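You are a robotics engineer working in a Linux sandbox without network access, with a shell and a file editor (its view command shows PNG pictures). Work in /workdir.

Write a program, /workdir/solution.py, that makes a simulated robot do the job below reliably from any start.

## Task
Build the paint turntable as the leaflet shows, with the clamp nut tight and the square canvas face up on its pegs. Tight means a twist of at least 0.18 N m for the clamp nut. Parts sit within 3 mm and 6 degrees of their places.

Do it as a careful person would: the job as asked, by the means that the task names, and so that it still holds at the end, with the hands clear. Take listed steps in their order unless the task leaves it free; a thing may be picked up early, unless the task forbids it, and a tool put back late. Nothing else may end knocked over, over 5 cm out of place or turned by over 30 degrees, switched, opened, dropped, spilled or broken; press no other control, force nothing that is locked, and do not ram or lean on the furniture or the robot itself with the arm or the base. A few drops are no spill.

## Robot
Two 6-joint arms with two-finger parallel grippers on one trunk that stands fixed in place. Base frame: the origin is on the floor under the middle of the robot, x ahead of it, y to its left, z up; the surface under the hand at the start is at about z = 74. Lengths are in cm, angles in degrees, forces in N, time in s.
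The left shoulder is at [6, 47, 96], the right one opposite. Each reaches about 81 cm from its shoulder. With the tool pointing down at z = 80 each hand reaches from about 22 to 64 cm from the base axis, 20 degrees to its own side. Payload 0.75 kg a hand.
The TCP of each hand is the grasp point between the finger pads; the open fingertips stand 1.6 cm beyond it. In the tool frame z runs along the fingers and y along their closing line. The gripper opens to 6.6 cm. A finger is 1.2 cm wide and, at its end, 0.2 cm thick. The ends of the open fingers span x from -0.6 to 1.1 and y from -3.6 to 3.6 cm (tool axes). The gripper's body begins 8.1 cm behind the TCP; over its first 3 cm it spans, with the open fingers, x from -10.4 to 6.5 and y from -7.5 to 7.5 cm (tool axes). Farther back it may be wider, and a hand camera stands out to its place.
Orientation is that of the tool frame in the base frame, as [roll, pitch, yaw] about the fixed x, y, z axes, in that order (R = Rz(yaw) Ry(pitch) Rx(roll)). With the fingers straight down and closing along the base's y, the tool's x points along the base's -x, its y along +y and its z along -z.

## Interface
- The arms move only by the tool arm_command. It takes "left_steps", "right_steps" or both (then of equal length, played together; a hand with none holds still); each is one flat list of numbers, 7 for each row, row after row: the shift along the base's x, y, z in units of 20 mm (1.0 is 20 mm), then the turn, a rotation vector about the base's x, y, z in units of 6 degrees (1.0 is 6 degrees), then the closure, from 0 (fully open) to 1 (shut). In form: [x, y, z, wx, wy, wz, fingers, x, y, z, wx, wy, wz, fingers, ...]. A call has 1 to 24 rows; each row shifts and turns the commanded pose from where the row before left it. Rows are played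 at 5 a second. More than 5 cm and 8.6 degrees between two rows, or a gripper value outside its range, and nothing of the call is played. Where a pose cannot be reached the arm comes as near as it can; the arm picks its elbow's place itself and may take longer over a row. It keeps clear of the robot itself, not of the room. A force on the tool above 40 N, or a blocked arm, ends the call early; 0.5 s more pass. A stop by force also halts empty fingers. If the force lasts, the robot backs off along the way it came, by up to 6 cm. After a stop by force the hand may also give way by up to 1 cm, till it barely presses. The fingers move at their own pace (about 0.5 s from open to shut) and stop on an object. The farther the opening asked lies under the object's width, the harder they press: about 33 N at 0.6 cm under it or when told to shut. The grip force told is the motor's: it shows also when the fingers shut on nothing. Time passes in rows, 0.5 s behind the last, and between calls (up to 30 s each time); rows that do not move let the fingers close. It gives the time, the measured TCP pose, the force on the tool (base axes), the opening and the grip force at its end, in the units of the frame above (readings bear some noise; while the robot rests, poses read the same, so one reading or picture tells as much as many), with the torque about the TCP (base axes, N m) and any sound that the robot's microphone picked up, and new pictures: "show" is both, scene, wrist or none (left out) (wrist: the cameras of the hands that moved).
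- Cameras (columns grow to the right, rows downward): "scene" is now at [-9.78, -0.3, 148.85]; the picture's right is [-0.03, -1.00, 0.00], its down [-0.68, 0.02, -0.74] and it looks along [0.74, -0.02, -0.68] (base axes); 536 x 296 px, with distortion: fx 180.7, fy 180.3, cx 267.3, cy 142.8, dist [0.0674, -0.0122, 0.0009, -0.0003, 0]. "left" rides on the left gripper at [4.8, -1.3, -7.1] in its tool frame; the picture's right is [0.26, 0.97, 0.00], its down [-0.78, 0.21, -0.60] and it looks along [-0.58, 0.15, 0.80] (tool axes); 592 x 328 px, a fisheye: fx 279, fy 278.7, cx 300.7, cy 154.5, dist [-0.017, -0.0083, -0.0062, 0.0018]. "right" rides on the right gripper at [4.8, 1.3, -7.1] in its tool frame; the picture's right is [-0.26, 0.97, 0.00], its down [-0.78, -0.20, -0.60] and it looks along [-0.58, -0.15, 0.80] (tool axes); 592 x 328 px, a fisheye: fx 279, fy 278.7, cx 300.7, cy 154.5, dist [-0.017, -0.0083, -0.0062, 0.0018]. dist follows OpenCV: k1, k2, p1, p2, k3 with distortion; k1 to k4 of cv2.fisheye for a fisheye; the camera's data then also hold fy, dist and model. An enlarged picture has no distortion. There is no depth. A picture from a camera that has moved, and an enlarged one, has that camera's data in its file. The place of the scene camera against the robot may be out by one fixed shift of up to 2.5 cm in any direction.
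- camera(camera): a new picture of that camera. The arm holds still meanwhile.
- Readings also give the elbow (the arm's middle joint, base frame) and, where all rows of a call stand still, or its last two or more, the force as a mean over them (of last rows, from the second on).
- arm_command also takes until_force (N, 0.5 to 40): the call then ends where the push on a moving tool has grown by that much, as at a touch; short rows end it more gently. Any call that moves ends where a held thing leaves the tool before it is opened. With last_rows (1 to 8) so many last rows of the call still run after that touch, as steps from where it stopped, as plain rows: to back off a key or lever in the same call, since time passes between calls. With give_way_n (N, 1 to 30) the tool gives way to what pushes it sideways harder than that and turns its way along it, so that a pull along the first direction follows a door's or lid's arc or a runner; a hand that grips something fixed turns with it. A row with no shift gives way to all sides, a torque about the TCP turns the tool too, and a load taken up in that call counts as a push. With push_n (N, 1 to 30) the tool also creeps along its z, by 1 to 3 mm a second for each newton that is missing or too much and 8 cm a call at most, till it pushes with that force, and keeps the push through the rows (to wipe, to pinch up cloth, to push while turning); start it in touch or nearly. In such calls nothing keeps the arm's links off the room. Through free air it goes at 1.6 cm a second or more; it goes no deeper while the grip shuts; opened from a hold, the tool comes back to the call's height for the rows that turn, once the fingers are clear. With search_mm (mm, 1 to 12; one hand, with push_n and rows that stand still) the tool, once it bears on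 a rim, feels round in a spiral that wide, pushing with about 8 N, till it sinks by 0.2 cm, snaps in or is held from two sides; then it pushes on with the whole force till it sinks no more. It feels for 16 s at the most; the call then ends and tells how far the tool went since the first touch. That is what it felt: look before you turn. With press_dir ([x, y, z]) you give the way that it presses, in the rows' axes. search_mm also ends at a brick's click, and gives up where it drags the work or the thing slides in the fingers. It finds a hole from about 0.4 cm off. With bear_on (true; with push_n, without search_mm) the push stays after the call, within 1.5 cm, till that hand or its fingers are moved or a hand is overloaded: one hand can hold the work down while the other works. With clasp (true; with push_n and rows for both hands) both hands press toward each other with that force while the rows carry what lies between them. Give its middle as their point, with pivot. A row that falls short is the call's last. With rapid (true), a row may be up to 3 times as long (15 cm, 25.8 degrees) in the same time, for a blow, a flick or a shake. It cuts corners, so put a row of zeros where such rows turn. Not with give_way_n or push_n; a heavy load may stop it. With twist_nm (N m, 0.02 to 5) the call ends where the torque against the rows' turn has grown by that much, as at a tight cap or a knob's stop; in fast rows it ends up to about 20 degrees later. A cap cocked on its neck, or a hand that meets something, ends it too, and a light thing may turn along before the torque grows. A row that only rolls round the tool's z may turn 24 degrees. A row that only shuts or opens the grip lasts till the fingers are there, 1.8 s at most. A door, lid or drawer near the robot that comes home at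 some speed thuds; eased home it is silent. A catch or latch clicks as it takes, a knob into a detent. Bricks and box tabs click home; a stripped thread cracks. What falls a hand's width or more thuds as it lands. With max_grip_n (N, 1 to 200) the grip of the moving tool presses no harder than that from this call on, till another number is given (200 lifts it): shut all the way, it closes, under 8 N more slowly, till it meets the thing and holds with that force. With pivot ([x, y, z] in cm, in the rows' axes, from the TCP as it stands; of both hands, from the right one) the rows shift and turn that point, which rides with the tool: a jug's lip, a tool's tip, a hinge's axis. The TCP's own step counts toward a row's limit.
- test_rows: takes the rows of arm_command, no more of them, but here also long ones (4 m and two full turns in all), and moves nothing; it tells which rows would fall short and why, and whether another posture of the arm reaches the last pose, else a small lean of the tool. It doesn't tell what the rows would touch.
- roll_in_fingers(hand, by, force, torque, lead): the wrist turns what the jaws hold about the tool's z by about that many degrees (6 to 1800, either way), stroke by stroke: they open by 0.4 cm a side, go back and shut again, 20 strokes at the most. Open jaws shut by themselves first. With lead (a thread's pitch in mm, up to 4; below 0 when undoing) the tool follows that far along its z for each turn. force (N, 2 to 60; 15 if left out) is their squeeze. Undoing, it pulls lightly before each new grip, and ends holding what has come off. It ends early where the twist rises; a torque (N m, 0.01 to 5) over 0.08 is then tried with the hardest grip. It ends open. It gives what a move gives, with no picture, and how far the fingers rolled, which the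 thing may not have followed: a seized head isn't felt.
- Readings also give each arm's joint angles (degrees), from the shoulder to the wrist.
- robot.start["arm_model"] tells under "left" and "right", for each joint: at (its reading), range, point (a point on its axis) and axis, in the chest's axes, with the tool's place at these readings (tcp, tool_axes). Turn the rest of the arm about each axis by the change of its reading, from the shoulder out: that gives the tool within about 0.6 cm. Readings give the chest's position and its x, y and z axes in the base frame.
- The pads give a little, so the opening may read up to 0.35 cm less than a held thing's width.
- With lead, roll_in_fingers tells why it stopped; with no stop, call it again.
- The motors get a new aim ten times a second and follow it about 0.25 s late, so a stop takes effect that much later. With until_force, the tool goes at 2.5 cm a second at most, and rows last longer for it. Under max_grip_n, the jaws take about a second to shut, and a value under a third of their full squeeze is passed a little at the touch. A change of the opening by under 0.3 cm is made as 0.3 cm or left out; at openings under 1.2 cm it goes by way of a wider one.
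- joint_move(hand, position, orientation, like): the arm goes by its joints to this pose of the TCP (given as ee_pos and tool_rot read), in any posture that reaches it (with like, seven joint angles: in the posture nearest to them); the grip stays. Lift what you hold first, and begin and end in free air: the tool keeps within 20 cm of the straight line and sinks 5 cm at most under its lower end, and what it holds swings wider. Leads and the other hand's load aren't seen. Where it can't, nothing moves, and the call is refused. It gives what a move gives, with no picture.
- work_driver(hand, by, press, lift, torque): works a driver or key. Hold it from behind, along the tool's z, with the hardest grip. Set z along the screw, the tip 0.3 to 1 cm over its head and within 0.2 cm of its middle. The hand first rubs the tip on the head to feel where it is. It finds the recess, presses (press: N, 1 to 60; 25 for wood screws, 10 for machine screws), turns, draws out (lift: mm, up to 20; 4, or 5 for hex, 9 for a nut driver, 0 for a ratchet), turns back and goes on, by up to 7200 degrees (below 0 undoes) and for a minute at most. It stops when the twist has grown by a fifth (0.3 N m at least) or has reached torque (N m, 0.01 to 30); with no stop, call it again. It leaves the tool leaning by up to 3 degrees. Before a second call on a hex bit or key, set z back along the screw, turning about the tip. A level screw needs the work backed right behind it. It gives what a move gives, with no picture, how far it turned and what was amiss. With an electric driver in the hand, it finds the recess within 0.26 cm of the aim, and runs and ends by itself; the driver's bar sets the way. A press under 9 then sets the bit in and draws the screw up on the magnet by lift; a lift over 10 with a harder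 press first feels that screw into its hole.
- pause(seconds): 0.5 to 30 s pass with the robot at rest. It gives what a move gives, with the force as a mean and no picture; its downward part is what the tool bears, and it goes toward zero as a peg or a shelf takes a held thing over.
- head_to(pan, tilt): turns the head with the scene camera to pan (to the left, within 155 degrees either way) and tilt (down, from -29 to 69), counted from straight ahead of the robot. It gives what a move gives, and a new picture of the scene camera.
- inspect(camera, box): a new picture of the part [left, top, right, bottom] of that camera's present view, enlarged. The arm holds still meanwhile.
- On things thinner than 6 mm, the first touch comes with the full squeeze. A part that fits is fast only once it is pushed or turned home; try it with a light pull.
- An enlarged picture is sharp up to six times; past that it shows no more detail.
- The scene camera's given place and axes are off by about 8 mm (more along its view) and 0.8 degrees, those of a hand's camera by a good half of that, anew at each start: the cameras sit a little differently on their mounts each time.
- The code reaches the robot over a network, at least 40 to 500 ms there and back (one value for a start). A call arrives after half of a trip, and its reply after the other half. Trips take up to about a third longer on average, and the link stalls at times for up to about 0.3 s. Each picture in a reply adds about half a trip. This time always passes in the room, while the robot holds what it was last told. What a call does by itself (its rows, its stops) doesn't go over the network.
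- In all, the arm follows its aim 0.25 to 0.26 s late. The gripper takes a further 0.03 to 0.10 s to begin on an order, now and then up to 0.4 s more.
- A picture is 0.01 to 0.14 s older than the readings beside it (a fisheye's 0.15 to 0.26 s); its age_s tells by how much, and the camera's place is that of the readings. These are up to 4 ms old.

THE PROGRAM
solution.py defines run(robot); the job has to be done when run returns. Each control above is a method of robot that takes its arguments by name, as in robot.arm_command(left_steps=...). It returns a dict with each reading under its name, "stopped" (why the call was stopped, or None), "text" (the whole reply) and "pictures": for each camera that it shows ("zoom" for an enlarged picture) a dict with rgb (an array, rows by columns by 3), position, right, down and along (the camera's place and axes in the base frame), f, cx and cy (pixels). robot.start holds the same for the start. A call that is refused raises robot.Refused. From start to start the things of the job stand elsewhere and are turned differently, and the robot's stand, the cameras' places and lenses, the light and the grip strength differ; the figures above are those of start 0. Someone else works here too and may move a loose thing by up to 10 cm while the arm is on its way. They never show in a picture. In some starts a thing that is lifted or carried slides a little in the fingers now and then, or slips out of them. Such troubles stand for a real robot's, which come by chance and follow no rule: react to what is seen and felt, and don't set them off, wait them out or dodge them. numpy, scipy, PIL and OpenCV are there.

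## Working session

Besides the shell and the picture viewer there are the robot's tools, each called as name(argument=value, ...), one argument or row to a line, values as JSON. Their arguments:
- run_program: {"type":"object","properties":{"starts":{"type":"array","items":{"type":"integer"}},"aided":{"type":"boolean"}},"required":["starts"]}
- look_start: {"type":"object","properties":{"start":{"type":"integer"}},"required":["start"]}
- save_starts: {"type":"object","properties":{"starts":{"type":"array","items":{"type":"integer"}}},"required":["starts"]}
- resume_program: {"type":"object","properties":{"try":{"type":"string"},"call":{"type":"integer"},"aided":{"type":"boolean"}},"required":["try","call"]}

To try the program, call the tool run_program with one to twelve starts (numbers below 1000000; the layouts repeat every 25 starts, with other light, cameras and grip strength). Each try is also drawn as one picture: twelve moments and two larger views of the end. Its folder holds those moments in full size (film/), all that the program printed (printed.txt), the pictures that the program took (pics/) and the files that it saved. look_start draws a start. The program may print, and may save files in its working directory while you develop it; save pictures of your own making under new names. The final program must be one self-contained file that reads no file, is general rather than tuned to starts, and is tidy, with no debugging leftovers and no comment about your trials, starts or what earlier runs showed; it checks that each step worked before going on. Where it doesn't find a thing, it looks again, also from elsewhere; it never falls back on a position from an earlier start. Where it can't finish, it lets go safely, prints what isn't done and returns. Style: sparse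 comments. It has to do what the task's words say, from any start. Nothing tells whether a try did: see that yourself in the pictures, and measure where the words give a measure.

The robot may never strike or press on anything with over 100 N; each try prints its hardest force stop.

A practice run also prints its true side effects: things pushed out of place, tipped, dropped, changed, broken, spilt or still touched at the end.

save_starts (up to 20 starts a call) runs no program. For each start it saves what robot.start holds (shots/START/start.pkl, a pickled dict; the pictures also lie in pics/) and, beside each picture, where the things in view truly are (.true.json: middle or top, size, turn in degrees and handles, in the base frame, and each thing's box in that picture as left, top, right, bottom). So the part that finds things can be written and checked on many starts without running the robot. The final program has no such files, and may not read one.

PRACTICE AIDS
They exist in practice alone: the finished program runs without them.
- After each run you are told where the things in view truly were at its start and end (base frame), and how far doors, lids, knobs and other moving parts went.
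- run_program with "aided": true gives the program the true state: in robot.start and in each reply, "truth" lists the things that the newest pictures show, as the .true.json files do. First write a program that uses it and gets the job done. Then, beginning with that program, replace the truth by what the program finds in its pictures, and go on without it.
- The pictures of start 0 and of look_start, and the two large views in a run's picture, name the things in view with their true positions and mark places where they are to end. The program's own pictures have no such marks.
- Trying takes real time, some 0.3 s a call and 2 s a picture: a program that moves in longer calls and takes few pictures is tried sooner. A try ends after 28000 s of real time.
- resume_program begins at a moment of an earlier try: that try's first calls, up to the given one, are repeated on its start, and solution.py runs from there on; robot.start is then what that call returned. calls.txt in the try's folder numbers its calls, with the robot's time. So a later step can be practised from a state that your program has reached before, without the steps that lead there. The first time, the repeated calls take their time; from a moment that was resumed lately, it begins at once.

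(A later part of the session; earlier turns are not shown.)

```bash
cd /workdir && cat src/d_vision.py src/d_wfind.py
```

```text
# ---------------------------------------------------------------- pictures and outline fitting

class View:
    """A picture; T is the camera's pose as far as it is known, `blind` marks pixels not to be used."""

    def __init__(self, picture):
        self.rgb = np.asarray(picture["rgb"])
        tone = np.float32(255) * (self.rgb.astype(np.float32) / 255) ** np.float32(0.7)
        self.tone = cv2.GaussianBlur(tone, (0, 0), 0.8)
        axes = np.array([picture["right"], picture["down"], picture["along"]], float).T
        self.T = pose(picture["position"], turn(rotvec(axes)))
        self.f = np.array([picture["f"], picture.get("fy", picture["f"])], float)
        self.centre = np.array([picture["cx"], picture["cy"]], float)
        self.model, self.dist = picture.get("model"), picture.get("dist")
        self.height, self.width = self.rgb.shape[:2]
        self.maps, self.body, self.screen, self.whole = {}, None, None, self
        self.blind = np.zeros((self.height, self.width), np.uint8)
        if self.model == "fisheye":
            self.centre -= 0.5
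            v, u = np.mgrid[:self.height, :self.width]
            self.blind[np.hypot(u - self.width / 2, v - self.height / 2) > 0.48 * self.width] = 1

    def project(self, P):
        """Pixels of points given in the camera's axes."""
        if self.model == "fisheye":
            r = np.maximum(np.hypot(P[..., 0], P[..., 1]), 1e-9)
            t = np.minimum(np.arctan2(r, P[..., 2]), 1.35)
            k, s = self.dist, t * t
            xy = P[..., :2] * (t * (1 + s * (k[0] + s * (k[1] + s * (k[2] + s * k[3])))) / r)[..., None]
        else:
            xy = P[..., :2] / np.maximum(P[..., 2:], 1e-3)
            if self.model:
                s = np.minimum((xy ** 2).sum(-1, keepdims=True), 3.5)
                xy = xy * (1 + s * (self.dist[0] + s * self.dist[1]))
        return self.centre + self.f * xy

    def pixels(self, points):
        return self.project(apply(inv(self.T), points))

    def usable(self, uv, margin=2):
        inside = ((uv >= margin) & (uv <= [self.width - 1 - margin, self.height - 1 - margin])).all(-1)
        at = np.where(inside[..., None], np.rint(uv), 0).astype(int)
        return inside & (self.blind[at[..., 1], at[..., 0]] == 0)

    def sample(self, image, uv):
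        uv = uv.astype(np.float32)
        return cv2.remap(image, uv[..., 0], uv[..., 1], cv2.INTER_LINEAR, borderMode=cv2.BORDER_REPLICATE)


class Trace:
    """A body's outline laid over a picture, with the picture's edges found across it."""

    def __init__(self, view, body, T, reach, screen=None):
        eye = view.T[:3, 3]
        edges = body.edges(apply(inv(T), eye))
        world = moved(T, edges)
        self.all = len(edges)
        uv = view.pixels(world[:, :3])
        keep = view.usable(uv) & ((world[:, :3] - eye) @ view.T[:3, 2] > 1)
        for other in filter(None, (screen, view.screen)):
            keep &= ~other.hides(world[:, :3], eye)
        self.view, self.local, world, self.uv = view, edges[keep, :3], world[keep], uv[keep]
        along = unit(view.pixels(world[:, :3] + 0.01 * world[:, 3:]) - self.uv)
        self.normal = along[:, ::-1] * [1, -1]
        self.shift, self.strength = np.zeros((2, len(along), 4))
        if len(along):
            self.find_edges(along, reach)

    def find_edges(self, along, reach):
        ticks = np.arange(-reach - 2, reach + 3)
        line = self.uv[:, None] + self.normal[:, None] * ticks[:, None]
        colour = sum(self.view.sample(self.view.tone, line + k * along[:, None]) for k in (-1.5, 0, 1.5)) / 3
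        slope = np.linalg.norm(colour[:, 2:] - colour[:, :-2], axis=2) / 2
        a, b, c = slope[:, :-2], slope[:, 1:-1], slope[:, 2:]
        peak = np.where((b > a) & (b >= c) & self.view.usable(line[:, 2:-2], 0), b, 0)
        where = ticks[2:-2] + 0.5 * (a - c) / np.minimum(a - 2 * b + c, -1e-6)
        best = np.argsort(-peak, axis=1)[:, :4]
        self.shift = np.take_along_axis(where, best, 1)
        peak = np.maximum(np.take_along_axis(peak, best, 1) - 1.0, 0)
        self.strength = peak ** 2 / (peak ** 2 + 9.0)

    def across(self, T):
        return ((self.view.pixels(apply(T, self.local)) - self.uv) * self.normal).sum(1)

    def misses(self, T, spread):
        """For each point the distance to its likeliest edge, and how well that edge matches."""
        gap = self.shift - self.across(T)[:, None]
        match = self.strength * np.exp(-0.5 * (gap / spread) ** 2)
        best = match.argmax(1)[:, None]
        return np.take_along_axis(gap, best, 1)[:, 0], np.take_along_axis(match, best, 1)[:, 0]

    def slopes(self, T):
        now = self.across(T)
        return np.array([self.across(nudged(T, x)) - now for x in np.eye(6) * 1e-4]).T * 1e4


class Fit:
    """The pose T at which a body's outline best matches the pictures, held near `prior` by `sigma`."""

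    def __init__(self, views, body, start, sigma, reaches=(10, 4), prior=None, screen=None):
        self.T, self.score, self.count, self.seen = start, 0.0, 0, 0.0
        prior = start if prior is None else prior
        sigma = np.asarray(sigma, float)
        held = np.diag(1 / sigma ** 2) if sigma.ndim == 1 else np.linalg.inv(sigma)
        self.cov = np.linalg.inv(held)
        for reach in reaches:
            traces = [Trace(view, view.body or body, self.T, reach, screen) for view in views]
            whole = sum(t.all for t in traces)
            traces = [t for t in traces if len(t.uv)]
            if sum(len(t.uv) for t in traces) < 12:
                self.score, self.count = 0.0, 0
                return
            J = np.vstack([t.slopes(self.T) for t in traces])
            for spread in np.maximum(reach * np.array([0.6, 0.5, 0.4, 0.3, 0.25, 0.2]), 0.8):
                miss, match = np.hstack([t.misses(self.T, spread) for t in traces])
                weight = match / (2 * spread) ** 2
                normal = J.T @ (J * weight[:, None]) + held
                self.T = nudged(self.T, np.linalg.solve(normal, J.T @ (weight * miss) - held @ offset(self.T, prior)))
        self.cov = np.linalg.inv(normal)
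        match = np.hstack([t.misses(self.T, 1.0)[1] for t in traces])
        self.score, self.count, self.seen = match.mean(), len(match), len(match) / whole


def edge_maps(view, slack):
    """For eight directions, how clearly an edge runs across that direction near each pixel."""
    if slack not in view.maps:
        gx, gy = (cv2.Sobel(view.tone, cv2.CV_32F, a, 1 - a, ksize=3) / 8 for a in (1, 0))
        xx, xy, yy = (cv2.blur((a * b).sum(2), (3, 3)) for a, b in ((gx, gx), (gx, gy), (gy, gy)))
        disc = cv2.getStructuringElement(cv2.MORPH_ELLIPSE, (2 * slack + 1,) * 2)
        maps = []
        for k in range(8):
            c, s = np.float32(np.cos(k * np.pi / 4)), np.float32(np.sin(k * np.pi / 4))
            aligned = np.maximum((xx - yy) * c + 2 * xy * s - 0.6 * (xx + yy), 0) * 2.5
            clear = aligned / (aligned + 25)
            maps.append(0.7 * cv2.dilate(clear, disc) + 0.3 * cv2.blur(clear, (slack + 1 | 1,) * 2))
        view.maps[slack] = np.where(view.blind, 0.25, np.array(maps))
    return view.maps[slack]


def search(view, body, poses, shifts, slack, keep=3, screen=None):
    """The best few of `poses` moved by any of `shifts`, by how much of the outline falls on edges."""
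    maps, eye, found = edge_maps(view, slack), view.T[:3, 3], []
    for T in poses:
        world = moved(T, body.edges(apply(inv(T), eye)))
        for other in filter(None, (screen, view.screen)):
            world = world[~other.hides(world[:, :3], eye)]
        world = world[::len(world) // 150 + 1]
        if not len(world):
            continue
        along = view.pixels(world[:, :3] + 0.01 * world[:, 3:]) - view.pixels(world[:, :3])
        bins = np.rint(np.arctan2(-along[:, 0], along[:, 1]) / (np.pi / 8)).astype(int) % 8
        uv = np.rint(view.pixels(world[None, :, :3] + shifts[:, None])).astype(int)
        at = np.clip(uv, 0, [view.width - 1, view.height - 1])
        score = np.where((at == uv).all(2), maps[bins, at[..., 1], at[..., 0]], 0.2).mean(1)
        for _ in range(keep):
            best = score.argmax()
            found.append((score[best], shifted(T, shifts[best])))
            score[np.abs(uv[:, ::8] - uv[best, ::8]).mean((1, 2)) < slack] = 0
    return [T for _, T in sorted(found, key=lambda item: -item[0])[:keep]]


def lattice(step, *halves):
    return np.array(list(itertools.product(*[step * np.arange(-int(h / step), int(h / step) + 1) for h in halves])))


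# ---------------------------------------------------------------- finding loose parts

class Ground:
    """The table, the board on it and the base's plate."""

    def __init__(self, board):
        self.board = self.base = board

    def height(self, points):
        on_board = (np.abs(apply(inv(self.board), points)[..., :2]) < BOARD_MODEL.bounds.hi[:2]).all(-1)
        on_plate = (np.abs(apply(inv(self.base), points)[..., :2]) < PLATE_MODEL.bounds.hi[:2]).all(-1)
        return np.where(on_plate, BOARD + PLATE, np.where(on_board, BOARD, TABLE))

    def dropped(self, kind, T):
        points = apply(T, kind.cloud)
        return shifted(T, EZ * (self.height(points) - points[:, 2]).max())

    def slopes(self, place):
        """The tilts that a step in the ground may give a thing lying near it."""
        ways = circle(0 * EZ, 1.0, 0.2)[:, :3]
        downhill = -(self.height(place + 2.4 * ways) - BOARD) @ ways
        if np.linalg.norm(downhill) < 0.1:
            return [np.eye(3)]
        return [turn(np.cross(EZ, unit(downhill)) * a * DEG) for a in (0, 18, 36)]


def bluest_square(view):
    """Roughly where the base stands: its plate is bluer than the wood round it."""
    x, y = np.meshgrid(np.arange(15, 95, 0.5), np.arange(-50, 45, 0.5), indexing="ij")
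    top = view.sample(view.rgb, view.pixels(np.stack([x, y, np.full_like(x, BOARD + PLATE)], -1))).astype(np.float32) + 8
    blue = np.log(top[..., 2] / top[..., 0]).clip(-0.3, 0.2)
    best = (2 * cv2.blur(blue, (58, 58)) - 1.5 * cv2.blur(blue, (72, 72))).argmax()
    return pose([x.flat[best], y.flat[best], BOARD])


class Plan:
    """A picture laid flat on the level of the loose parts."""

    def __init__(self, view, centre, halves, ground, screen, step=0.12):
        self.view, self.ground, self.screen, self.step, self.level = view, ground, screen, step, BOARD + 1.3
        self.origin = np.r_[np.asarray(centre)[:2] - halves, self.level]
        x, y = np.meshgrid(*[np.arange(0, 2 * h, step) for h in halves], indexing="ij")
        points = self.origin + np.stack([x, y, 0 * x], -1)
        uv = view.pixels(points)
        self.known = view.usable(uv) & ((points - view.T[:3, 3]) @ view.T[:3, 2] > 1)
        self.known[self.known] = ~screen.hides(points[self.known], view.T[:3, 3])
        logs = np.log(cv2.GaussianBlur(view.rgb.astype(np.float32), (0, 0), 0.7) + 6)
        wood = (np.abs(logs[..., 0] - logs[..., 2] - 0.42) < 0.25) & (view.blind == 0)
        bright = np.median(logs[..., 1][wood]) if wood.mean() > 0.03 else np.median(logs[..., 1]) + 0.5
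        r, g, b = np.moveaxis(view.sample(logs, uv), -1, 0)
        self.colour = r - g, b - g, g - bright

    def cells(self, points):
        eye = self.view.T[:3, 3]
        return ((eye + (points - eye) * (self.level - eye[2]) / (points[:, 2:] - eye[2])) - self.origin)[:, :2] / self.step

    def at(self, cell, z):
        eye = self.view.T[:3, 3]
        return eye + (self.origin + np.r_[cell, 0] * self.step - eye) * (z - eye[2]) / (self.level - eye[2])

    def match(self, share, kind, T, scope):
        """Shifts a part's silhouette to where its colour fills it and is missing round it."""
        outlines = [self.cells(apply(T, piece.corners)) for piece in kind.solid.pieces]
        lo = np.floor(np.vstack(outlines).min(0)).astype(int) - 5
        size = np.ceil(np.vstack(outlines).max(0)).astype(int) + 5 - lo
        inside = np.zeros(size, np.uint8)
        for outline in outlines:
            cv2.fillConvexPoly(inside, cv2.convexHull(np.rint((outline - lo)[:, ::-1] * 8).astype(np.int32)), 1, shift=3)
        rim = cv2.dilate(inside, cv2.getStructuringElement(cv2.MORPH_ELLIPSE, (9, 9))) - inside
        n = int(scope / self.step)
        patch = cv2.warpAffine(share, np.float32([[1, 0, n - lo[1]], [0, 1, n - lo[0]]]), tuple(int(k) for k in size[::-1] + 2 * n),
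                               flags=cv2.INTER_NEAREST, borderValue=0.3)
        score = cv2.matchTemplate(patch, (inside / inside.sum() - rim / rim.sum()).astype(np.float32), cv2.TM_CCORR)
        middle = apply(T, kind.middle)
        cell = self.cells(middle[None])[0] + np.unravel_index(score.argmax(), score.shape) - n
        return score.max(), shifted(T, self.at(cell, middle[2]) - middle)

    def stand(self, kind, cell, R):
        """The pose of a part that rests on the ground and has its middle in line with a cell."""
        T = pose(self.at(cell, self.level) - R @ kind.middle, R)
        for _ in range(2):
            T = pose(self.at(cell, apply(self.ground.dropped(kind, T), kind.middle)[2]) - R @ kind.middle, R)
        return T

    def share(self, kind):
        return np.where(self.known, COLOURS[kind.colour](*self.colour), 0.3).astype(np.float32)

    def track(self, thing, scope):
        """Finds a part near its known pose by its outline, whatever lies behind it."""
        kind, slack = thing.kind, int(self.view.f[0] / 150) + 1
        starts = search(self.view, kind.solid, [thing.T], lattice(0.1, scope, scope, 0), slack, 2, self.screen)
        fit = max((self.fit(kind, T) for T in starts + [thing.T]), key=lambda f: f.score)
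        cells = self.cells(apply(fit.T, kind.middle + 0.75 * (kind.cloud - kind.middle)))
        return Thing(kind, fit.T, fit.score * self.view.sample(self.share(kind), cells[None, :, ::-1]).mean() * min(2 * fit.seen, 1))

    def find(self, kind, most=8):
        share = self.share(kind)
        width = (3.5 if kind.long else 0.55 * kind.radius) / self.step
        blob = cv2.GaussianBlur(share * self.known, (0, 0), width) - 0.7 * cv2.GaussianBlur(share * self.known, (0, 0), 2.5 * width)
        peaks = np.argwhere((blob == cv2.dilate(blob, np.ones((15, 15)))) & (blob > (0.03 if kind.long else 0.12)))
        found = []
        for cell in sorted(peaks, key=lambda cell: -blob[tuple(cell)])[:most]:
            slopes = [np.eye(3)] if kind.long else self.ground.slopes(self.at(cell, self.level))
            tried = [self.match(share, kind, self.stand(kind, cell, S @ R), 4 if kind.long else 1.2)
                     for R in kind.rests for S in slopes]
            best = sorted(tried, key=lambda item: -item[0])[:2 if kind.long else 6]
            fits = [self.refine(share, kind, T) for score, T in best + tried[:1] if score > max(0.22, best[0][0] - 0.25)]
            found += sorted(fits, key=lambda thing: -thing.score)[:1]
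        return [thing for thing in found if thing.score > 0.18]

    def fit(self, kind, T):
        scale = self.view.f[0] / np.linalg.norm(T[:3, 3] - self.view.T[:3, 3])
        reach = int(np.clip(0.35 * scale, 3, 12))
        fit = Fit([self.view], kind.solid, T, [0.5, 0.5, 0.2, 0.1, 0.1, 0.2], (reach, 3), screen=self.screen)
        if fit.T[2, 2] > 0.995:
            feet = apply(fit.T, kind.cloud[kind.cloud[:, 2] < 0.1] * 1.3)
            ray, sunk = fit.T[:3, 3] - self.view.T[:3, 3], self.ground.height(feet).max() - fit.T[2, 3]
            fit.T = shifted(fit.T, ray / ray[2] * (sunk - np.clip(sunk, -0.08, 0.08)))
        return fit

    def refine(self, share, kind, T):
        fit = self.fit(kind, self.stand(kind, self.cells(apply(T, kind.middle)[None])[0], T[:3, :3]))
        odd = min(angle_between(fit.T[:3, 2], R[:, 2]) for R in kind.rests) > 12 * DEG
        likely = 1.0 if fit.T[2, 2] > 0.98 else 0.8 if odd else 0.88
        return Thing(kind, fit.T, likely * fit.score * self.match(share, kind, fit.T, 0)[0])


def sort_out(found, wanted):
    """The best of the findings that neither overlap nor exceed the kit's count."""
    kept = []
    for thing in sorted(found, key=lambda thing: -thing.score):
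        free = all(a.kind.solid.distance(apply(inv(a.T), b.middle[None]))[0] > 0.8
                   for other in kept for a, b in ((thing, other), (other, thing)))
        if free and sum(other.kind is thing.kind for other in kept) < wanted(thing.kind):
            kept.append(thing)
    return kept
```

```bash
cd /workdir && cat src/e_arm.py src/f_hand.py
```

```text
# ---------------------------------------------------------------- the arms

UPPER, FOREARM, HAND = np.array([5.955, 0, 30.0]), 30.0, 19.98
JOINT_LOW, JOINT_HIGH = np.array([[-170, -100, 15, -168, -100, -168], [170, 68, 170, 168, 120, 168]]) * DEG
STIFFNESS = np.array([67, 410, 350, 120, 57, 16]) * 100.0
OPENING = 6.6
FINE = (1, 1, 0.3, 3, 3, 3)


def about_y(a):
    return np.array([[np.cos(a), 0, np.sin(a)], [0, 1, 0], [-np.sin(a), 0, np.cos(a)]])


def about_z(a):
    return np.array([[np.cos(a), -np.sin(a), 0], [np.sin(a), np.cos(a), 0], [0, 0, 1]])


def forward(shoulder, q):
    upper = about_z(q[0]) @ about_y(q[1])
    fore = upper @ about_y(q[2])
    tool = fore @ about_z(q[3]) @ about_y(q[4]) @ about_z(q[5])
    return pose(shoulder + upper @ UPPER + fore[:, 2] * FOREARM + tool[:, 2] * HAND, tool)


def inverse(shoulder, T):
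    wrist = T[:3, 3] - T[:3, 2] * HAND - shoulder
    upper, kink = np.linalg.norm(UPPER), np.arctan2(UPPER[0], UPPER[2])
    bend = np.arccos(np.clip((wrist @ wrist - upper ** 2 - FOREARM ** 2) / (2 * upper * FOREARM), -1, 1))
    lift = (np.arctan2(np.hypot(*wrist[:2]), wrist[2]) - kink
            - np.arctan2(FOREARM * np.sin(bend), upper + FOREARM * np.cos(bend)))
    M = (about_z(heading(wrist)) @ about_y(lift + bend + kink)).T @ T[:3, :3]
    roll, pitch, twist = np.arctan2(M[1, 2], M[0, 2]), np.arccos(np.clip(M[2, 2], -1, 1)), np.arctan2(M[2, 1], -M[2, 0])
    return np.array([heading(wrist), lift, bend + kink, roll, pitch, twist])


def jacobian(shoulder, q, point=(0, 0, 0)):
    """How a point of the tool shifts and how the tool turns with each joint."""
    now = forward(shoulder, q) @ pose(point)
    return np.array([offset(forward(shoulder, q + d) @ pose(point), now) for d in np.eye(6) * 1e-5]).T * 1e5


def elbow(shoulder, q):
    return shoulder + about_z(q[0]) @ about_y(q[1]) @ UPPER


def between(A, B, step=3.0, turn_step=6 * DEG):
    """Poses along the straight way from A to B, without A."""
    way = offset(B, A)
    n = int(max(np.linalg.norm(way[:3]) / step, np.linalg.norm(way[3:]) / turn_step)) + 1
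    return [nudged(A, way * k / n) for k in range(1, n + 1)]


class Friction:
    """Learns by how much each joint's command has to lead it: by its sag, and by its friction band either way."""

    SCATTER = np.array([0.06, 0.12, 0.18, 0.22, 0.18, 0.22]) * DEG

    def __init__(self):
        self.state = np.array([[0, -0.4, -0.2, 0, 0, 0], [0.16, 0.75, 0.25, 0.12, 0.15, 0.12]]).T * DEG
        self.cov = np.array([np.diag([0.4, band]) for band in (0.04, 0.15, 0.07, 0.03, 0.03, 0.03)]) ** 2 * DEG ** 2

    def lead(self, way):
        return self.state[:, 0] + self.state[:, 1] * way

    def loosen(self, travel):
        self.cov[:, 0, 0] += ((0.02 * DEG + 0.012 * travel) * np.array([0.4, 1.5, 1, 1, 1, 1])) ** 2
        self.cov[:, 1, 1] += ((0.003 * DEG + 0.004 * travel) * np.array([0.1, 1.5, 0.4, 0.1, 0.1, 0.1])) ** 2

    def learn(self, way, short):
        """`short` tells how far each joint fell short of its goal."""
        went = np.where(way != 0, way, -np.sign(short) * (np.abs(short) > self.SCATTER))
        for j in np.flatnonzero(went):
            row = np.array([1, went[j]])
            gain = self.cov[j] @ row / (row @ self.cov[j] @ row + self.SCATTER[j] ** 2)
            self.state[j] += gain * (short[j] + self.state[j, 1] * (way[j] - went[j]))
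            self.cov[j] -= np.outer(gain, row @ self.cov[j])
        self.state[:, 1] = np.clip(self.state[:, 1], 0.08 * DEG, 1.5 * DEG)


class Arm:
    """One arm, moved in true poses: `zero` holds what its joint readings lack of the truth."""

    def __init__(self, robot, name):
        self.robot, self.name, self.side = robot, name, 1 if name == "left" else -1
        self.shoulder = np.array([6.0, 47 * self.side, robot.start["chest position"][2]])
        self.zero, self.friction = np.zeros(6), Friction()
        self.closure, self.squeeze = 0.0, 200
        self.take(robot.start)
        self.aim = self.led(self.read, 0)
        if np.linalg.norm(offset(self.told, pose(R=tool_axes(0, 0)))[3:]) < 2.5 * DEG:
            self.aim[:3, :3] = tool_axes(0, 0)

    def take(self, reply):
        """Blends the rounded readings into one set of joint angles."""
        told = {key[len(self.name) + 1:]: value for key, value in reply.items() if key.startswith(self.name + "_")}
        self.told = pose(told["ee_pos"], Rotation.from_euler("xyz", told["tool_rot"], degrees=True).as_matrix())
        q = np.delete(told["joint angles"], 2) * DEG * np.where([1, 0, 0, 1, 0, 1], -self.side, 1)
        weight = np.repeat([1 / 0.012, 1 / (0.05 * DEG)], 3)
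        J = jacobian(self.shoulder, q) * weight[:, None]
        miss = offset(self.told, forward(self.shoulder, q)) * weight
        self.read = q + np.linalg.solve(J.T @ J + np.eye(6) / (0.03 * DEG) ** 2, J.T @ miss)
        self.gap, self.grip_force, self.reply = told["finger_gap"], told["gripper_force"], reply

    @property
    def T(self):
        return forward(self.shoulder, self.read + self.zero)

    def joints(self, T):
        return inverse(self.shoulder, T) - self.zero

    def strain(self, q):
        """0 for an easy posture, over 1 for one that is out of reach."""
        room = np.minimum(q - JOINT_LOW, JOINT_HIGH - q).min() / DEG
        return max(max(55 - q[2] / DEG, 0) ** 2 / 24 ** 2, (20 - room) / 15, (35 - q[4] / DEG) / 21)

    def led(self, q, way):
        """The commanded pose that brings the joints to q when they come the given way."""
        return forward(self.shoulder, q + self.friction.lead(way))

    def play(self, aims, **options):
        """Sends the commanded pose through `aims`."""
        poses = [self.aim]
        for aim in aims:
            poses += between(poses[-1], aim, 4.8, 8.4 * DEG)
        rows = [np.r_[offset(b, a) / ([2] * 3 + [6 * DEG] * 3), self.closure] for a, b in zip(poses, poses[1:])]
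        for k in range(0, len(rows), 24):
            steps = [float(v) for v in np.concatenate(rows[k:k + 24])]
            self.take(self.robot.arm_command(**{self.name + "_steps": steps}, max_grip_n=self.squeeze, **options))
            if self.reply["stopped"]:
                self.aim = self.led(self.read, 0)
                self.friction.loosen(60 * DEG)
                raise Trouble(f"the {self.name} arm was stopped: {self.reply['stopped']}")
        self.aim = poses[-1]

    def follow(self, path, free=True):
        """Moves through joint angles, leading each joint by its friction, and eases off at the end."""
        start, aims, way = self.read, [], np.zeros(6)
        for q, last in zip(path, [start] + path):
            way = np.where(np.abs(q - last) > 0.02 * DEG, np.sign(q - last), way)
            aims.append(self.led(q, way))
        self.play(aims + aims[-1:] * 2 + [self.led(path[-1], 0)])
        if free:
            self.friction.loosen(np.abs(path[-1] - start).max())
            self.friction.learn(way, path[-1] - self.read)

    def go(self, *stops, step=3.0, free=True):
        poses = [self.T]
        for T in stops:
            poses += between(poses[-1], T, step)
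        path = [self.joints(T) for T in poses[1:]]
        if (np.array(path) < JOINT_LOW + 3 * DEG).any() or (np.array(path) > JOINT_HIGH).any():
            raise Trouble(f"the {self.name} arm cannot reach that far")
        self.follow(path, free)

    def error(self, T, point, weight):
        return offset(T @ pose(point), self.T @ pose(point)) * weight

    def inch(self, T, point=(0, 0, 0), weight=FINE, free=True):
        """A small move with those joints that gain more than their stick-slip spoils."""
        J = jacobian(self.shoulder, self.read + self.zero, point) * np.array(weight)[:, None]
        error, options = self.error(T, point, weight), []
        for used in itertools.product((0, 1), repeat=6):
            K = J * used
            step = np.linalg.solve(K.T @ K + 1e-2 * np.eye(6), K.T @ error)
            options.append((((K @ step - error) ** 2).sum() + (K ** 2).sum() * (0.07 * DEG) ** 2, step))
        self.follow([self.read + min(options, key=lambda item: item[0])[1]], free)

    def lean_on(self, T, force, point):
        """Moves a point of the tool toward its place in T while it exerts a force, and stays under load."""
        J = jacobian(self.shoulder, self.read + self.zero, point)
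        step = np.linalg.solve(J, self.error(T, point, 1)) + J[:3].T @ force / STIFFNESS
        self.play([self.led(self.read + step, np.clip(step / (0.15 * DEG), -1, 1))] * 3)

    def settle(self, T, within=0.06, point=(0, 0, 0), weight=FINE, tries=7, free=True):
        for _ in range(tries):
            miss = np.linalg.norm(self.error(T, point, weight))
            if miss < within:
                return True
            self.go(T, free=free) if miss > 0.5 else self.inch(T, point, weight, free)
        return False

    def fingers(self, gap, squeeze=200):
        self.closure, self.squeeze = float(np.clip(1 - gap / OPENING, 0, 1)), squeeze
        self.play([self.aim] * 3)

    def rest(self, seconds=0.5):
        self.take(self.robot.pause(seconds=seconds))


def filled(a, b, step):
    """Points all over the faces of a box."""
    axes = [np.linspace(lo, hi, int(np.ceil((hi - lo) / step)) + 1) for lo, hi in zip(a, b)]
    points = np.array(list(itertools.product(*axes)))
    return points[(np.isclose(points, a) | np.isclose(points, b)).any(1)]


HAND_BOXES = [((-3.2, -7.5, -11.1), (2.4, 7.5, -8.1)), ((-10.5, -2.3, -13.5), (-6, 2.3, -8.1)),
              ((3.2, -2.8, -9.5), (6.5, 2.8, -6.3)), ((-6, -2.5, -16), (3, 2.5, -11.1))]
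HAND_POINTS = np.vstack([filled(a, b, 1.9) for a, b in HAND_BOXES])
PALM_MODEL = Solid([Block(a, b) for a, b in HAND_BOXES] + [Round(-24, -16, 4)])
FOREARM_MODEL = Solid([Round(0, FOREARM, 3.5)])
HAND_MODEL = Solid(PALM_MODEL.pieces + [Block((-3, -6, -8), (2.2, 6, -1))])


class Hand(Arm):
    """An arm with its camera and its load."""

    def __init__(self, robot, name):
        super().__init__(robot, name)
        self.mount, self.held = np.eye(4), None
        self.lens = View(robot.start["pictures"][name])
        self.lens.T = inv(self.told) @ self.lens.T

    def snap(self, box=None):
        """A picture with the camera's pose in the tool's frame."""
        if box is None:
            view = View(self.robot.camera(camera=self.name)["pictures"][self.name])
        else:
            view = View(self.robot.inspect(camera=self.name, box=[int(v) for v in box])["pictures"]["zoom"])
        view.T = self.mount @ inv(self.told) @ view.T
        return view

    def look(self, around=None):
        """A picture, enlarged round given points if any. The fingers are blanked out, except in its copy `whole`."""
        box = None
        if around is not None:
            uv = self.lens.pixels(apply(inv(self.T @ self.mount), around))
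            half = np.clip(np.ptp(uv, axis=0).max() / 2 + 15, 60, self.lens.height / 2)
            middle = np.clip((uv.min(0) + uv.max(0)) / 2, half, np.array([self.lens.width, self.lens.height]) - half)
            box = np.r_[middle - half, middle + half]
        view = self.snap(box)
        mask = np.zeros_like(view.blind)
        for corners in finger_corners(self.gap, -1) + finger_corners(self.gap, 1):
            points = apply(inv(view.T), np.vstack([np.linspace(a, b, 12) for a, b in itertools.combinations(corners, 2)]))
            uv = view.project(points[points[:, 2] > 0.3]).clip(-4000, 4000)
            cv2.fillConvexPoly(mask, cv2.convexHull(np.rint(uv).astype(np.int32)), 1)
        view.T = self.T @ view.T
        view.whole = copy.copy(view)
        view.maps, view.blind = {}, view.blind | cv2.dilate(mask, np.ones((int(view.f[0] / 130) * 2 + 1,) * 2, np.uint8))
        return view

    def find_mount(self):
        """Finds where the camera truly sits by the fingers in its pictures."""
        views, left = [], (self.lens.width - self.lens.height) // 2
        for gap in (2.6, 4.6, OPENING):
            self.fingers(gap)
            self.rest()
            views.append(self.snap([left, 0, left + self.lens.height, self.lens.height]))
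            views[-1].body = Fingers(self.gap)
        starts = search(views[1], views[1].body, [np.eye(4)], lattice(0.12, 1, 0.8, 1), 3, 6)
        fit = max((Fit(views, None, T, [0.4] * 3 + [0.008] * 3, (8, 4), prior=np.eye(4)) for T in starts), key=lambda f: f.score)
        self.mount = inv(fit.T) @ self.mount
        return fit.score

    def shape(self, gap, tips=0.0):
        """Points on the gripper, each with the room it needs."""
        parts = [(HAND_POINTS, 0.6), (np.outer([-17, -20, -22], EZ), 4.0)]
        for blade, root in (finger_corners(gap, -1), finger_corners(gap, 1)):
            points = np.vstack([np.linspace(blade[a], blade[b], 12) for a, b in ((0, 4), (1, 5), (2, 7), (3, 6))])
            parts += [(points, tips + 0.08 * (1.7 - points[:, 2])), (root, 0.4)]
        return np.vstack([np.c_[points, np.broadcast_to(room, len(points))] for points, room in parts])

    def sweep(self, joints, shape):
        """The points of a shape and of the forearm in each posture."""
        sets = []
        for q in joints:
            T = forward(self.shoulder, q + self.zero)
            forearm = np.linspace(apply(T, -HAND * EZ), elbow(self.shoulder, q + self.zero), 8)
            sets.append(np.vstack([np.c_[apply(T, shape[:, :3]), shape[:, 3]], np.c_[forearm, np.full(8, 4.0)]]))
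        return np.array(sets)

    def load(self):
        """The held part, or nothing, as bodies in the room."""
        return [(self.held.kind.solid, self.T @ self.held.T)] if self.held else []

    def bodies(self, T, gap):
        return [(Solid([Hull(corners) for side in (-1, 1) for corners in finger_corners(gap, side)]), T), (PALM_MODEL, T)]

    def forearm(self):
        wrist = apply(self.T, -HAND * EZ)
        return FOREARM_MODEL, pose(wrist, swing(EZ, unit(elbow(self.shoulder, self.read + self.zero) - wrist)))

    def finger_bodies(self):
        return self.bodies(self.T, self.gap)[:1]

    def gripping(self, width):
        return width - 0.5 < self.gap < width + 0.3
```

```bash
cd /workdir && cat src/g_bench.py
```

```text
# ---------------------------------------------------------------- the workplace

def clearance(points, bodies):
    """For each set of points (x, y, z, room needed), how much more room than needed the bodies leave it."""
    flat_points = points.reshape(-1, 4)
    least = np.full(len(flat_points), 4.0)
    columns = np.ascontiguousarray(flat_points.T)
    for solid, T in bodies:
        corners = apply(T, solid.bounds.corners)
        near = np.ones(len(least), bool)
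        for k in range(3):
            near &= (columns[k] + columns[3] > corners[:, k].min() - 3) & (columns[k] - columns[3] < corners[:, k].max() + 3)
        if near.any():
            least[near] = np.minimum(least[near], solid.distance(apply(inv(T), flat_points[near, :3])) - flat_points[near, 3])
    return least.reshape(points.shape[:-1]).min(-1)


class Bench:
    """Knows where everything stands, and moves the hands clear of it."""

    def __init__(self, robot):
        self.robot = robot
        self.hands = self.left, self.right = Hand(robot, "left"), Hand(robot, "right")
        self.ground, self.anchor, self.leaflet, self.head, self.wide = None, None, None, np.eye(4), None
        self.things, self.on_base, self.on_rotor = [], [], []
        self.rotor = pose(EZ * HUB_SEAT)

    @property
    def base(self):
        return self.ground.base

    def furniture(self):
        room = [(PLATFORM_MODEL, pose()), (TABLE_MODEL, pose())]
        if self.ground:
            board = self.ground.board
            room += [(BOARD_MODEL, board), (SIDE_WALL_MODEL, board), (LEAFLET_MODEL, self.leaflet)]
            room += [(HOLDER_MODEL, board @ pose([-12.4, 20.6 + 4.7 * k, 0])) for k in range(4)]
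        return room

    def fixed_parts(self):
        return BASE.members + [(thing.kind.solid, thing.T) for thing in self.on_base]

    def turning_parts(self):
        return [(thing.kind.solid, thing.T) for thing in self.on_rotor] + [(SQUARE_MODEL, pose())] * (len(self.on_rotor) == 1)

    def rotor_bodies(self, by=0.0):
        return [(solid, self.base @ self.rotor @ spin(by) @ T) for solid, T in self.turning_parts()]

    def fixed_bodies(self):
        return [(solid, self.base @ T) for solid, T in self.fixed_parts()]

    def standing(self):
        return self.furniture() + self.fixed_bodies()

    def lying(self, without=None):
        return [(thing.kind.solid, thing.T) for thing in self.things if thing is not without]

    def bodies(self, without=None):
        """All that a hand may run into."""
        return self.standing() + self.lying(without) + self.rotor_bodies() if self.ground else self.furniture()

    def other(self, hand):
        return self.right if hand is self.left else self.left

    def room(self, hand, joints, shape, *groups):
        """For each group of bodies, the spare room round a hand and its forearm in each posture."""
        points = hand.sweep(joints, shape)
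        return [clearance(points, bodies) for bodies in groups]

    def raised(self, hand, T, z):
        """Joint angles for T lifted to height z and drawn in as far as the reach demands."""
        T = shifted(T, EZ * max(z - T[2, 3], 0))
        wrist = apply(T, -HAND * EZ) - hand.shoulder
        spare = np.sqrt(max(58.8 ** 2 - wrist[2] ** 2, 100)) - np.hypot(*wrist[:2])
        return hand.joints(shifted(T, flat(heading(wrist)) * min(spare, 0)))

    def line(self, hand, a, b):
        way = offset(forward(hand.shoulder, b), forward(hand.shoulder, a))
        n = int(max(np.linalg.norm(way[:3]) / 3.2, np.linalg.norm(way[3:]) / (7 * DEG), np.abs(b - a).max() / (7 * DEG))) + 1
        return list(np.linspace(a, b, n + 1)[1:])

    def travel(self, hand, T, without=None):
        """Moves a hand to T by the lowest way that is clear."""
        goal, shape, other = hand.joints(T), hand.shape(hand.gap), self.other(hand)
        if hand.strain(goal) > 1:
            raise Trouble(f"the {hand.name} hand cannot get there")
        if hand.held:
            cloud = apply(hand.held.T, hand.held.kind.cloud)
            shape = np.vstack([shape, np.c_[cloud, np.zeros(len(cloud))]])
        bodies = self.bodies(without) + [(HAND_MODEL, other.T)] + other.load()
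        start, best = hand.T, None
        for rise in (None, 0, 3, 6, 10, 15, 21):
            stops = [] if rise is None else [self.raised(hand, S, max(start[2, 3], T[2, 3]) + rise) for S in (start, T)]
            stops = [hand.read] + stops + [goal]
            path = [q for a, b in zip(stops, stops[1:]) if np.abs(b - a).max() > 1e-6 for q in self.line(hand, a, b) + [b]]
            checked = [hand.read] + [q for a, b in zip([hand.read] + path, path) for q in ((a + b) / 2, b)]
            spare, = self.room(hand, checked, shape, bodies)
            places = np.array([forward(hand.shoulder, q)[:3, 3] for q in checked])
            needed = np.min([spare[k] + 0.2 * np.linalg.norm(places - places[k], axis=1) for k in (0, -1)], axis=0)
            lack = (np.minimum(needed, 1.6) - spare).max()
            if (np.array(checked) < JOINT_LOW).any() or (np.array(checked) > JOINT_HIGH).any():
                continue
            if best is None or lack < best[0] - 0.1:
                best = lack, path, spare.min() - min(spare[0], spare[-1], 0.3)
            if lack < 0.25:
                break
        if best is None or best[2] < -0.25:
            raise Trouble(f"no clear way for the {hand.name} hand")
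        if best[1]:
            hand.follow(best[1][:-1])

    def park(self, *hands):
        for hand in hands or self.hands:
            T = pose([27, hand.side * 46, 112], tool_axes(-hand.side * 8 * DEG, 0))
            if np.linalg.norm(offset(hand.T, T)[:3]) > 5:
                self.travel(hand, T)

    def overview(self, points=None):
        """A picture from the head, enlarged round given points if any."""
        if points is None:
            view = View(self.robot.camera(camera="scene")["pictures"]["scene"])
        else:
            uv = self.wide.pixels(apply(inv(self.head), points))
            box = np.r_[uv.min(0).clip(0), np.minimum(uv.max(0), [self.wide.width, self.wide.height])]
            view = View(self.robot.inspect(camera="scene", box=[int(v) for v in box])["pictures"]["zoom"])
        view.T = self.head @ view.T
        return view

    def find_station(self):
        """Finds base, board, rack and leaflet from the head."""
        for hand in self.hands:
            hand.follow(self.line(hand, hand.read, self.raised(hand, hand.T, 108)))
        self.park()
        for pan, tilt in ((0, 46), (-12, 52), (12, 40)):
            self.wide = View(self.robot.head_to(pan=pan, tilt=tilt)["pictures"]["scene"])
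            guess = bluest_square(self.wide)
            view = self.overview(apply(guess, Block((-20, -47, 0), (20, 47, 6)).corners))
            starts = search(view, STATION, [guess @ spin(a * DEG) for a in range(-8, 9, 2)], lattice(0.4, 3, 3, 2.1), 2, 4)
            fit = max((Fit([view], STATION, T, [2, 2, 2, 0.03, 0.03, 0.03], (6, 3, 3)) for T in starts), key=lambda f: f.score)
            if fit.score > 0.55:
                break
        else:
            raise Trouble("the base was not found")
        self.ground = Ground(level(fit.T, BOARD))
        self.head = self.base @ inv(fit.T)
        view = self.overview()
        starts = search(view, LEAFLET_MODEL, [self.base @ pose([26, 0, TABLE - BOARD]) @ spin(a * DEG) for a in range(-24, 25, 3)],
                        lattice(1, 8, 22, 0), 1, 3)
        self.leaflet = max((Fit([view], LEAFLET_MODEL, T, [2, 2, 0.01, 0.001, 0.001, 0.1], (4, 3)) for T in starts),
                           key=lambda f: f.score).T
        self.things = [Thing(WALL, self.base @ T) for T in RACKED_WALLS] + [Thing(CANVAS, self.base @ RACKED_CANVAS)]

    def find_mount(self, hand):
        """Shows the fingers to their camera before a bright background."""
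        for place, yaw in (((-4, 30), 0), ((0, 22), 35), ((-8, 36), -20)):
            T = pose([*apply(self.base, [place[0], place[1] * hand.side, 0])[:2], 100], tool_axes(-hand.side * yaw * DEG, 0))
            self.travel(hand, forward(hand.shoulder, self.raised(hand, T, 100) + hand.zero))
            hand.mount = np.eye(4)
            if hand.find_mount() > 0.55:
                return
        raise Trouble(f"the {hand.name} hand's camera does not find the fingers")

    def sight_station(self, hand):
        """The station's pose in the tool's frame, looked for within all that the arm may be off."""
        view = hand.look()
        eye = pose(view.T[:3, 3])
        poses = [eye @ pose(R=turn(w)) @ inv(eye) @ self.base for w in lattice(3.5 * DEG, *[7.1 * DEG] * 3)[::2]]
        for halves in ((2, 2, 1), (6, 6, 3)):
            starts = search(view, COARSE_STATION, poses, lattice(1.0, *halves), 6, 5)
            fit = max((Fit([view], COARSE_STATION, T, [2, 2, 2, 0.1, 0.1, 0.1], (14, 6)) for T in starts), key=lambda f: f.score)
            fit = Fit([view], STATION, fit.T, [2, 2, 2, 0.1, 0.1, 0.1], (5, 3))
            if fit.score > 0.55 and fit.count > 500:
                return inv(hand.T) @ fit.T
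        return None

    def calibrate(self):
        """Finds what each joint's reading lacks, and the station's true place, from several views of it."""
        sightings = []
        for hand in self.hands:
            self.find_mount(hand)
            for back, aside, height, swivel, lean in ((20, 0, 100, 0, 5), (12, 10, 98, -45, 0), (12, -8, 98, 40, 20),
                                                      (32, 6, 100, -10, 25), (22, -16, 101, 35, 0)):
                way = heading(self.base[:3, 3] - hand.shoulder)
                place = self.base[:3, 3] - flat(way) * back - flat(way + np.pi / 2) * aside * hand.side
                T = pose([*place[:2], height], tool_axes(way - hand.side * swivel * DEG, lean * DEG))
                self.travel(hand, forward(hand.shoulder, self.raised(hand, T, height) + hand.zero))
                seen = self.sight_station(hand)
                if seen is not None:
                    sightings.append((hand, hand.read, seen))
                    self.adjust(sightings)
            if sum(sighting[0] is hand for sighting in sightings) < 3:
                raise Trouble(f"the {hand.name} hand's camera does not find the base")
            self.park(hand)

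    def adjust(self, sightings):
        def misses(x):
            board = pose([x[0], x[1], BOARD], turn(EZ * x[2]))
            zeros = dict(zip(self.hands, x[3:].reshape(2, 6)))
            errors = [offset(forward(hand.shoulder, q + zeros[hand]) @ seen, board) / np.repeat([0.15, 0.25 * DEG], 3)
                      for hand, q, seen in sightings]
            return np.r_[np.concatenate(errors), x[3:] / (np.tile([1.5, 1.5, 1.5, 3, 3, 5], 2) * DEG), (x[:3] - start[:3]) / [3, 3, 0.03]]

        start = np.r_[self.base[:2, 3], heading(self.base[:3, 0]), self.left.zero, self.right.zero]
        x = least_squares(misses, start, loss="soft_l1", f_scale=2, x_scale="jac").x
        self.left.zero, self.right.zero = x[3:].reshape(2, 6)
        move = pose([x[0], x[1], BOARD], turn(EZ * x[2])) @ inv(self.base)
        self.ground, self.leaflet, self.head = Ground(move @ self.base), move @ self.leaflet, move @ self.head
        for thing in self.things:
            thing.T = move @ thing.T
```

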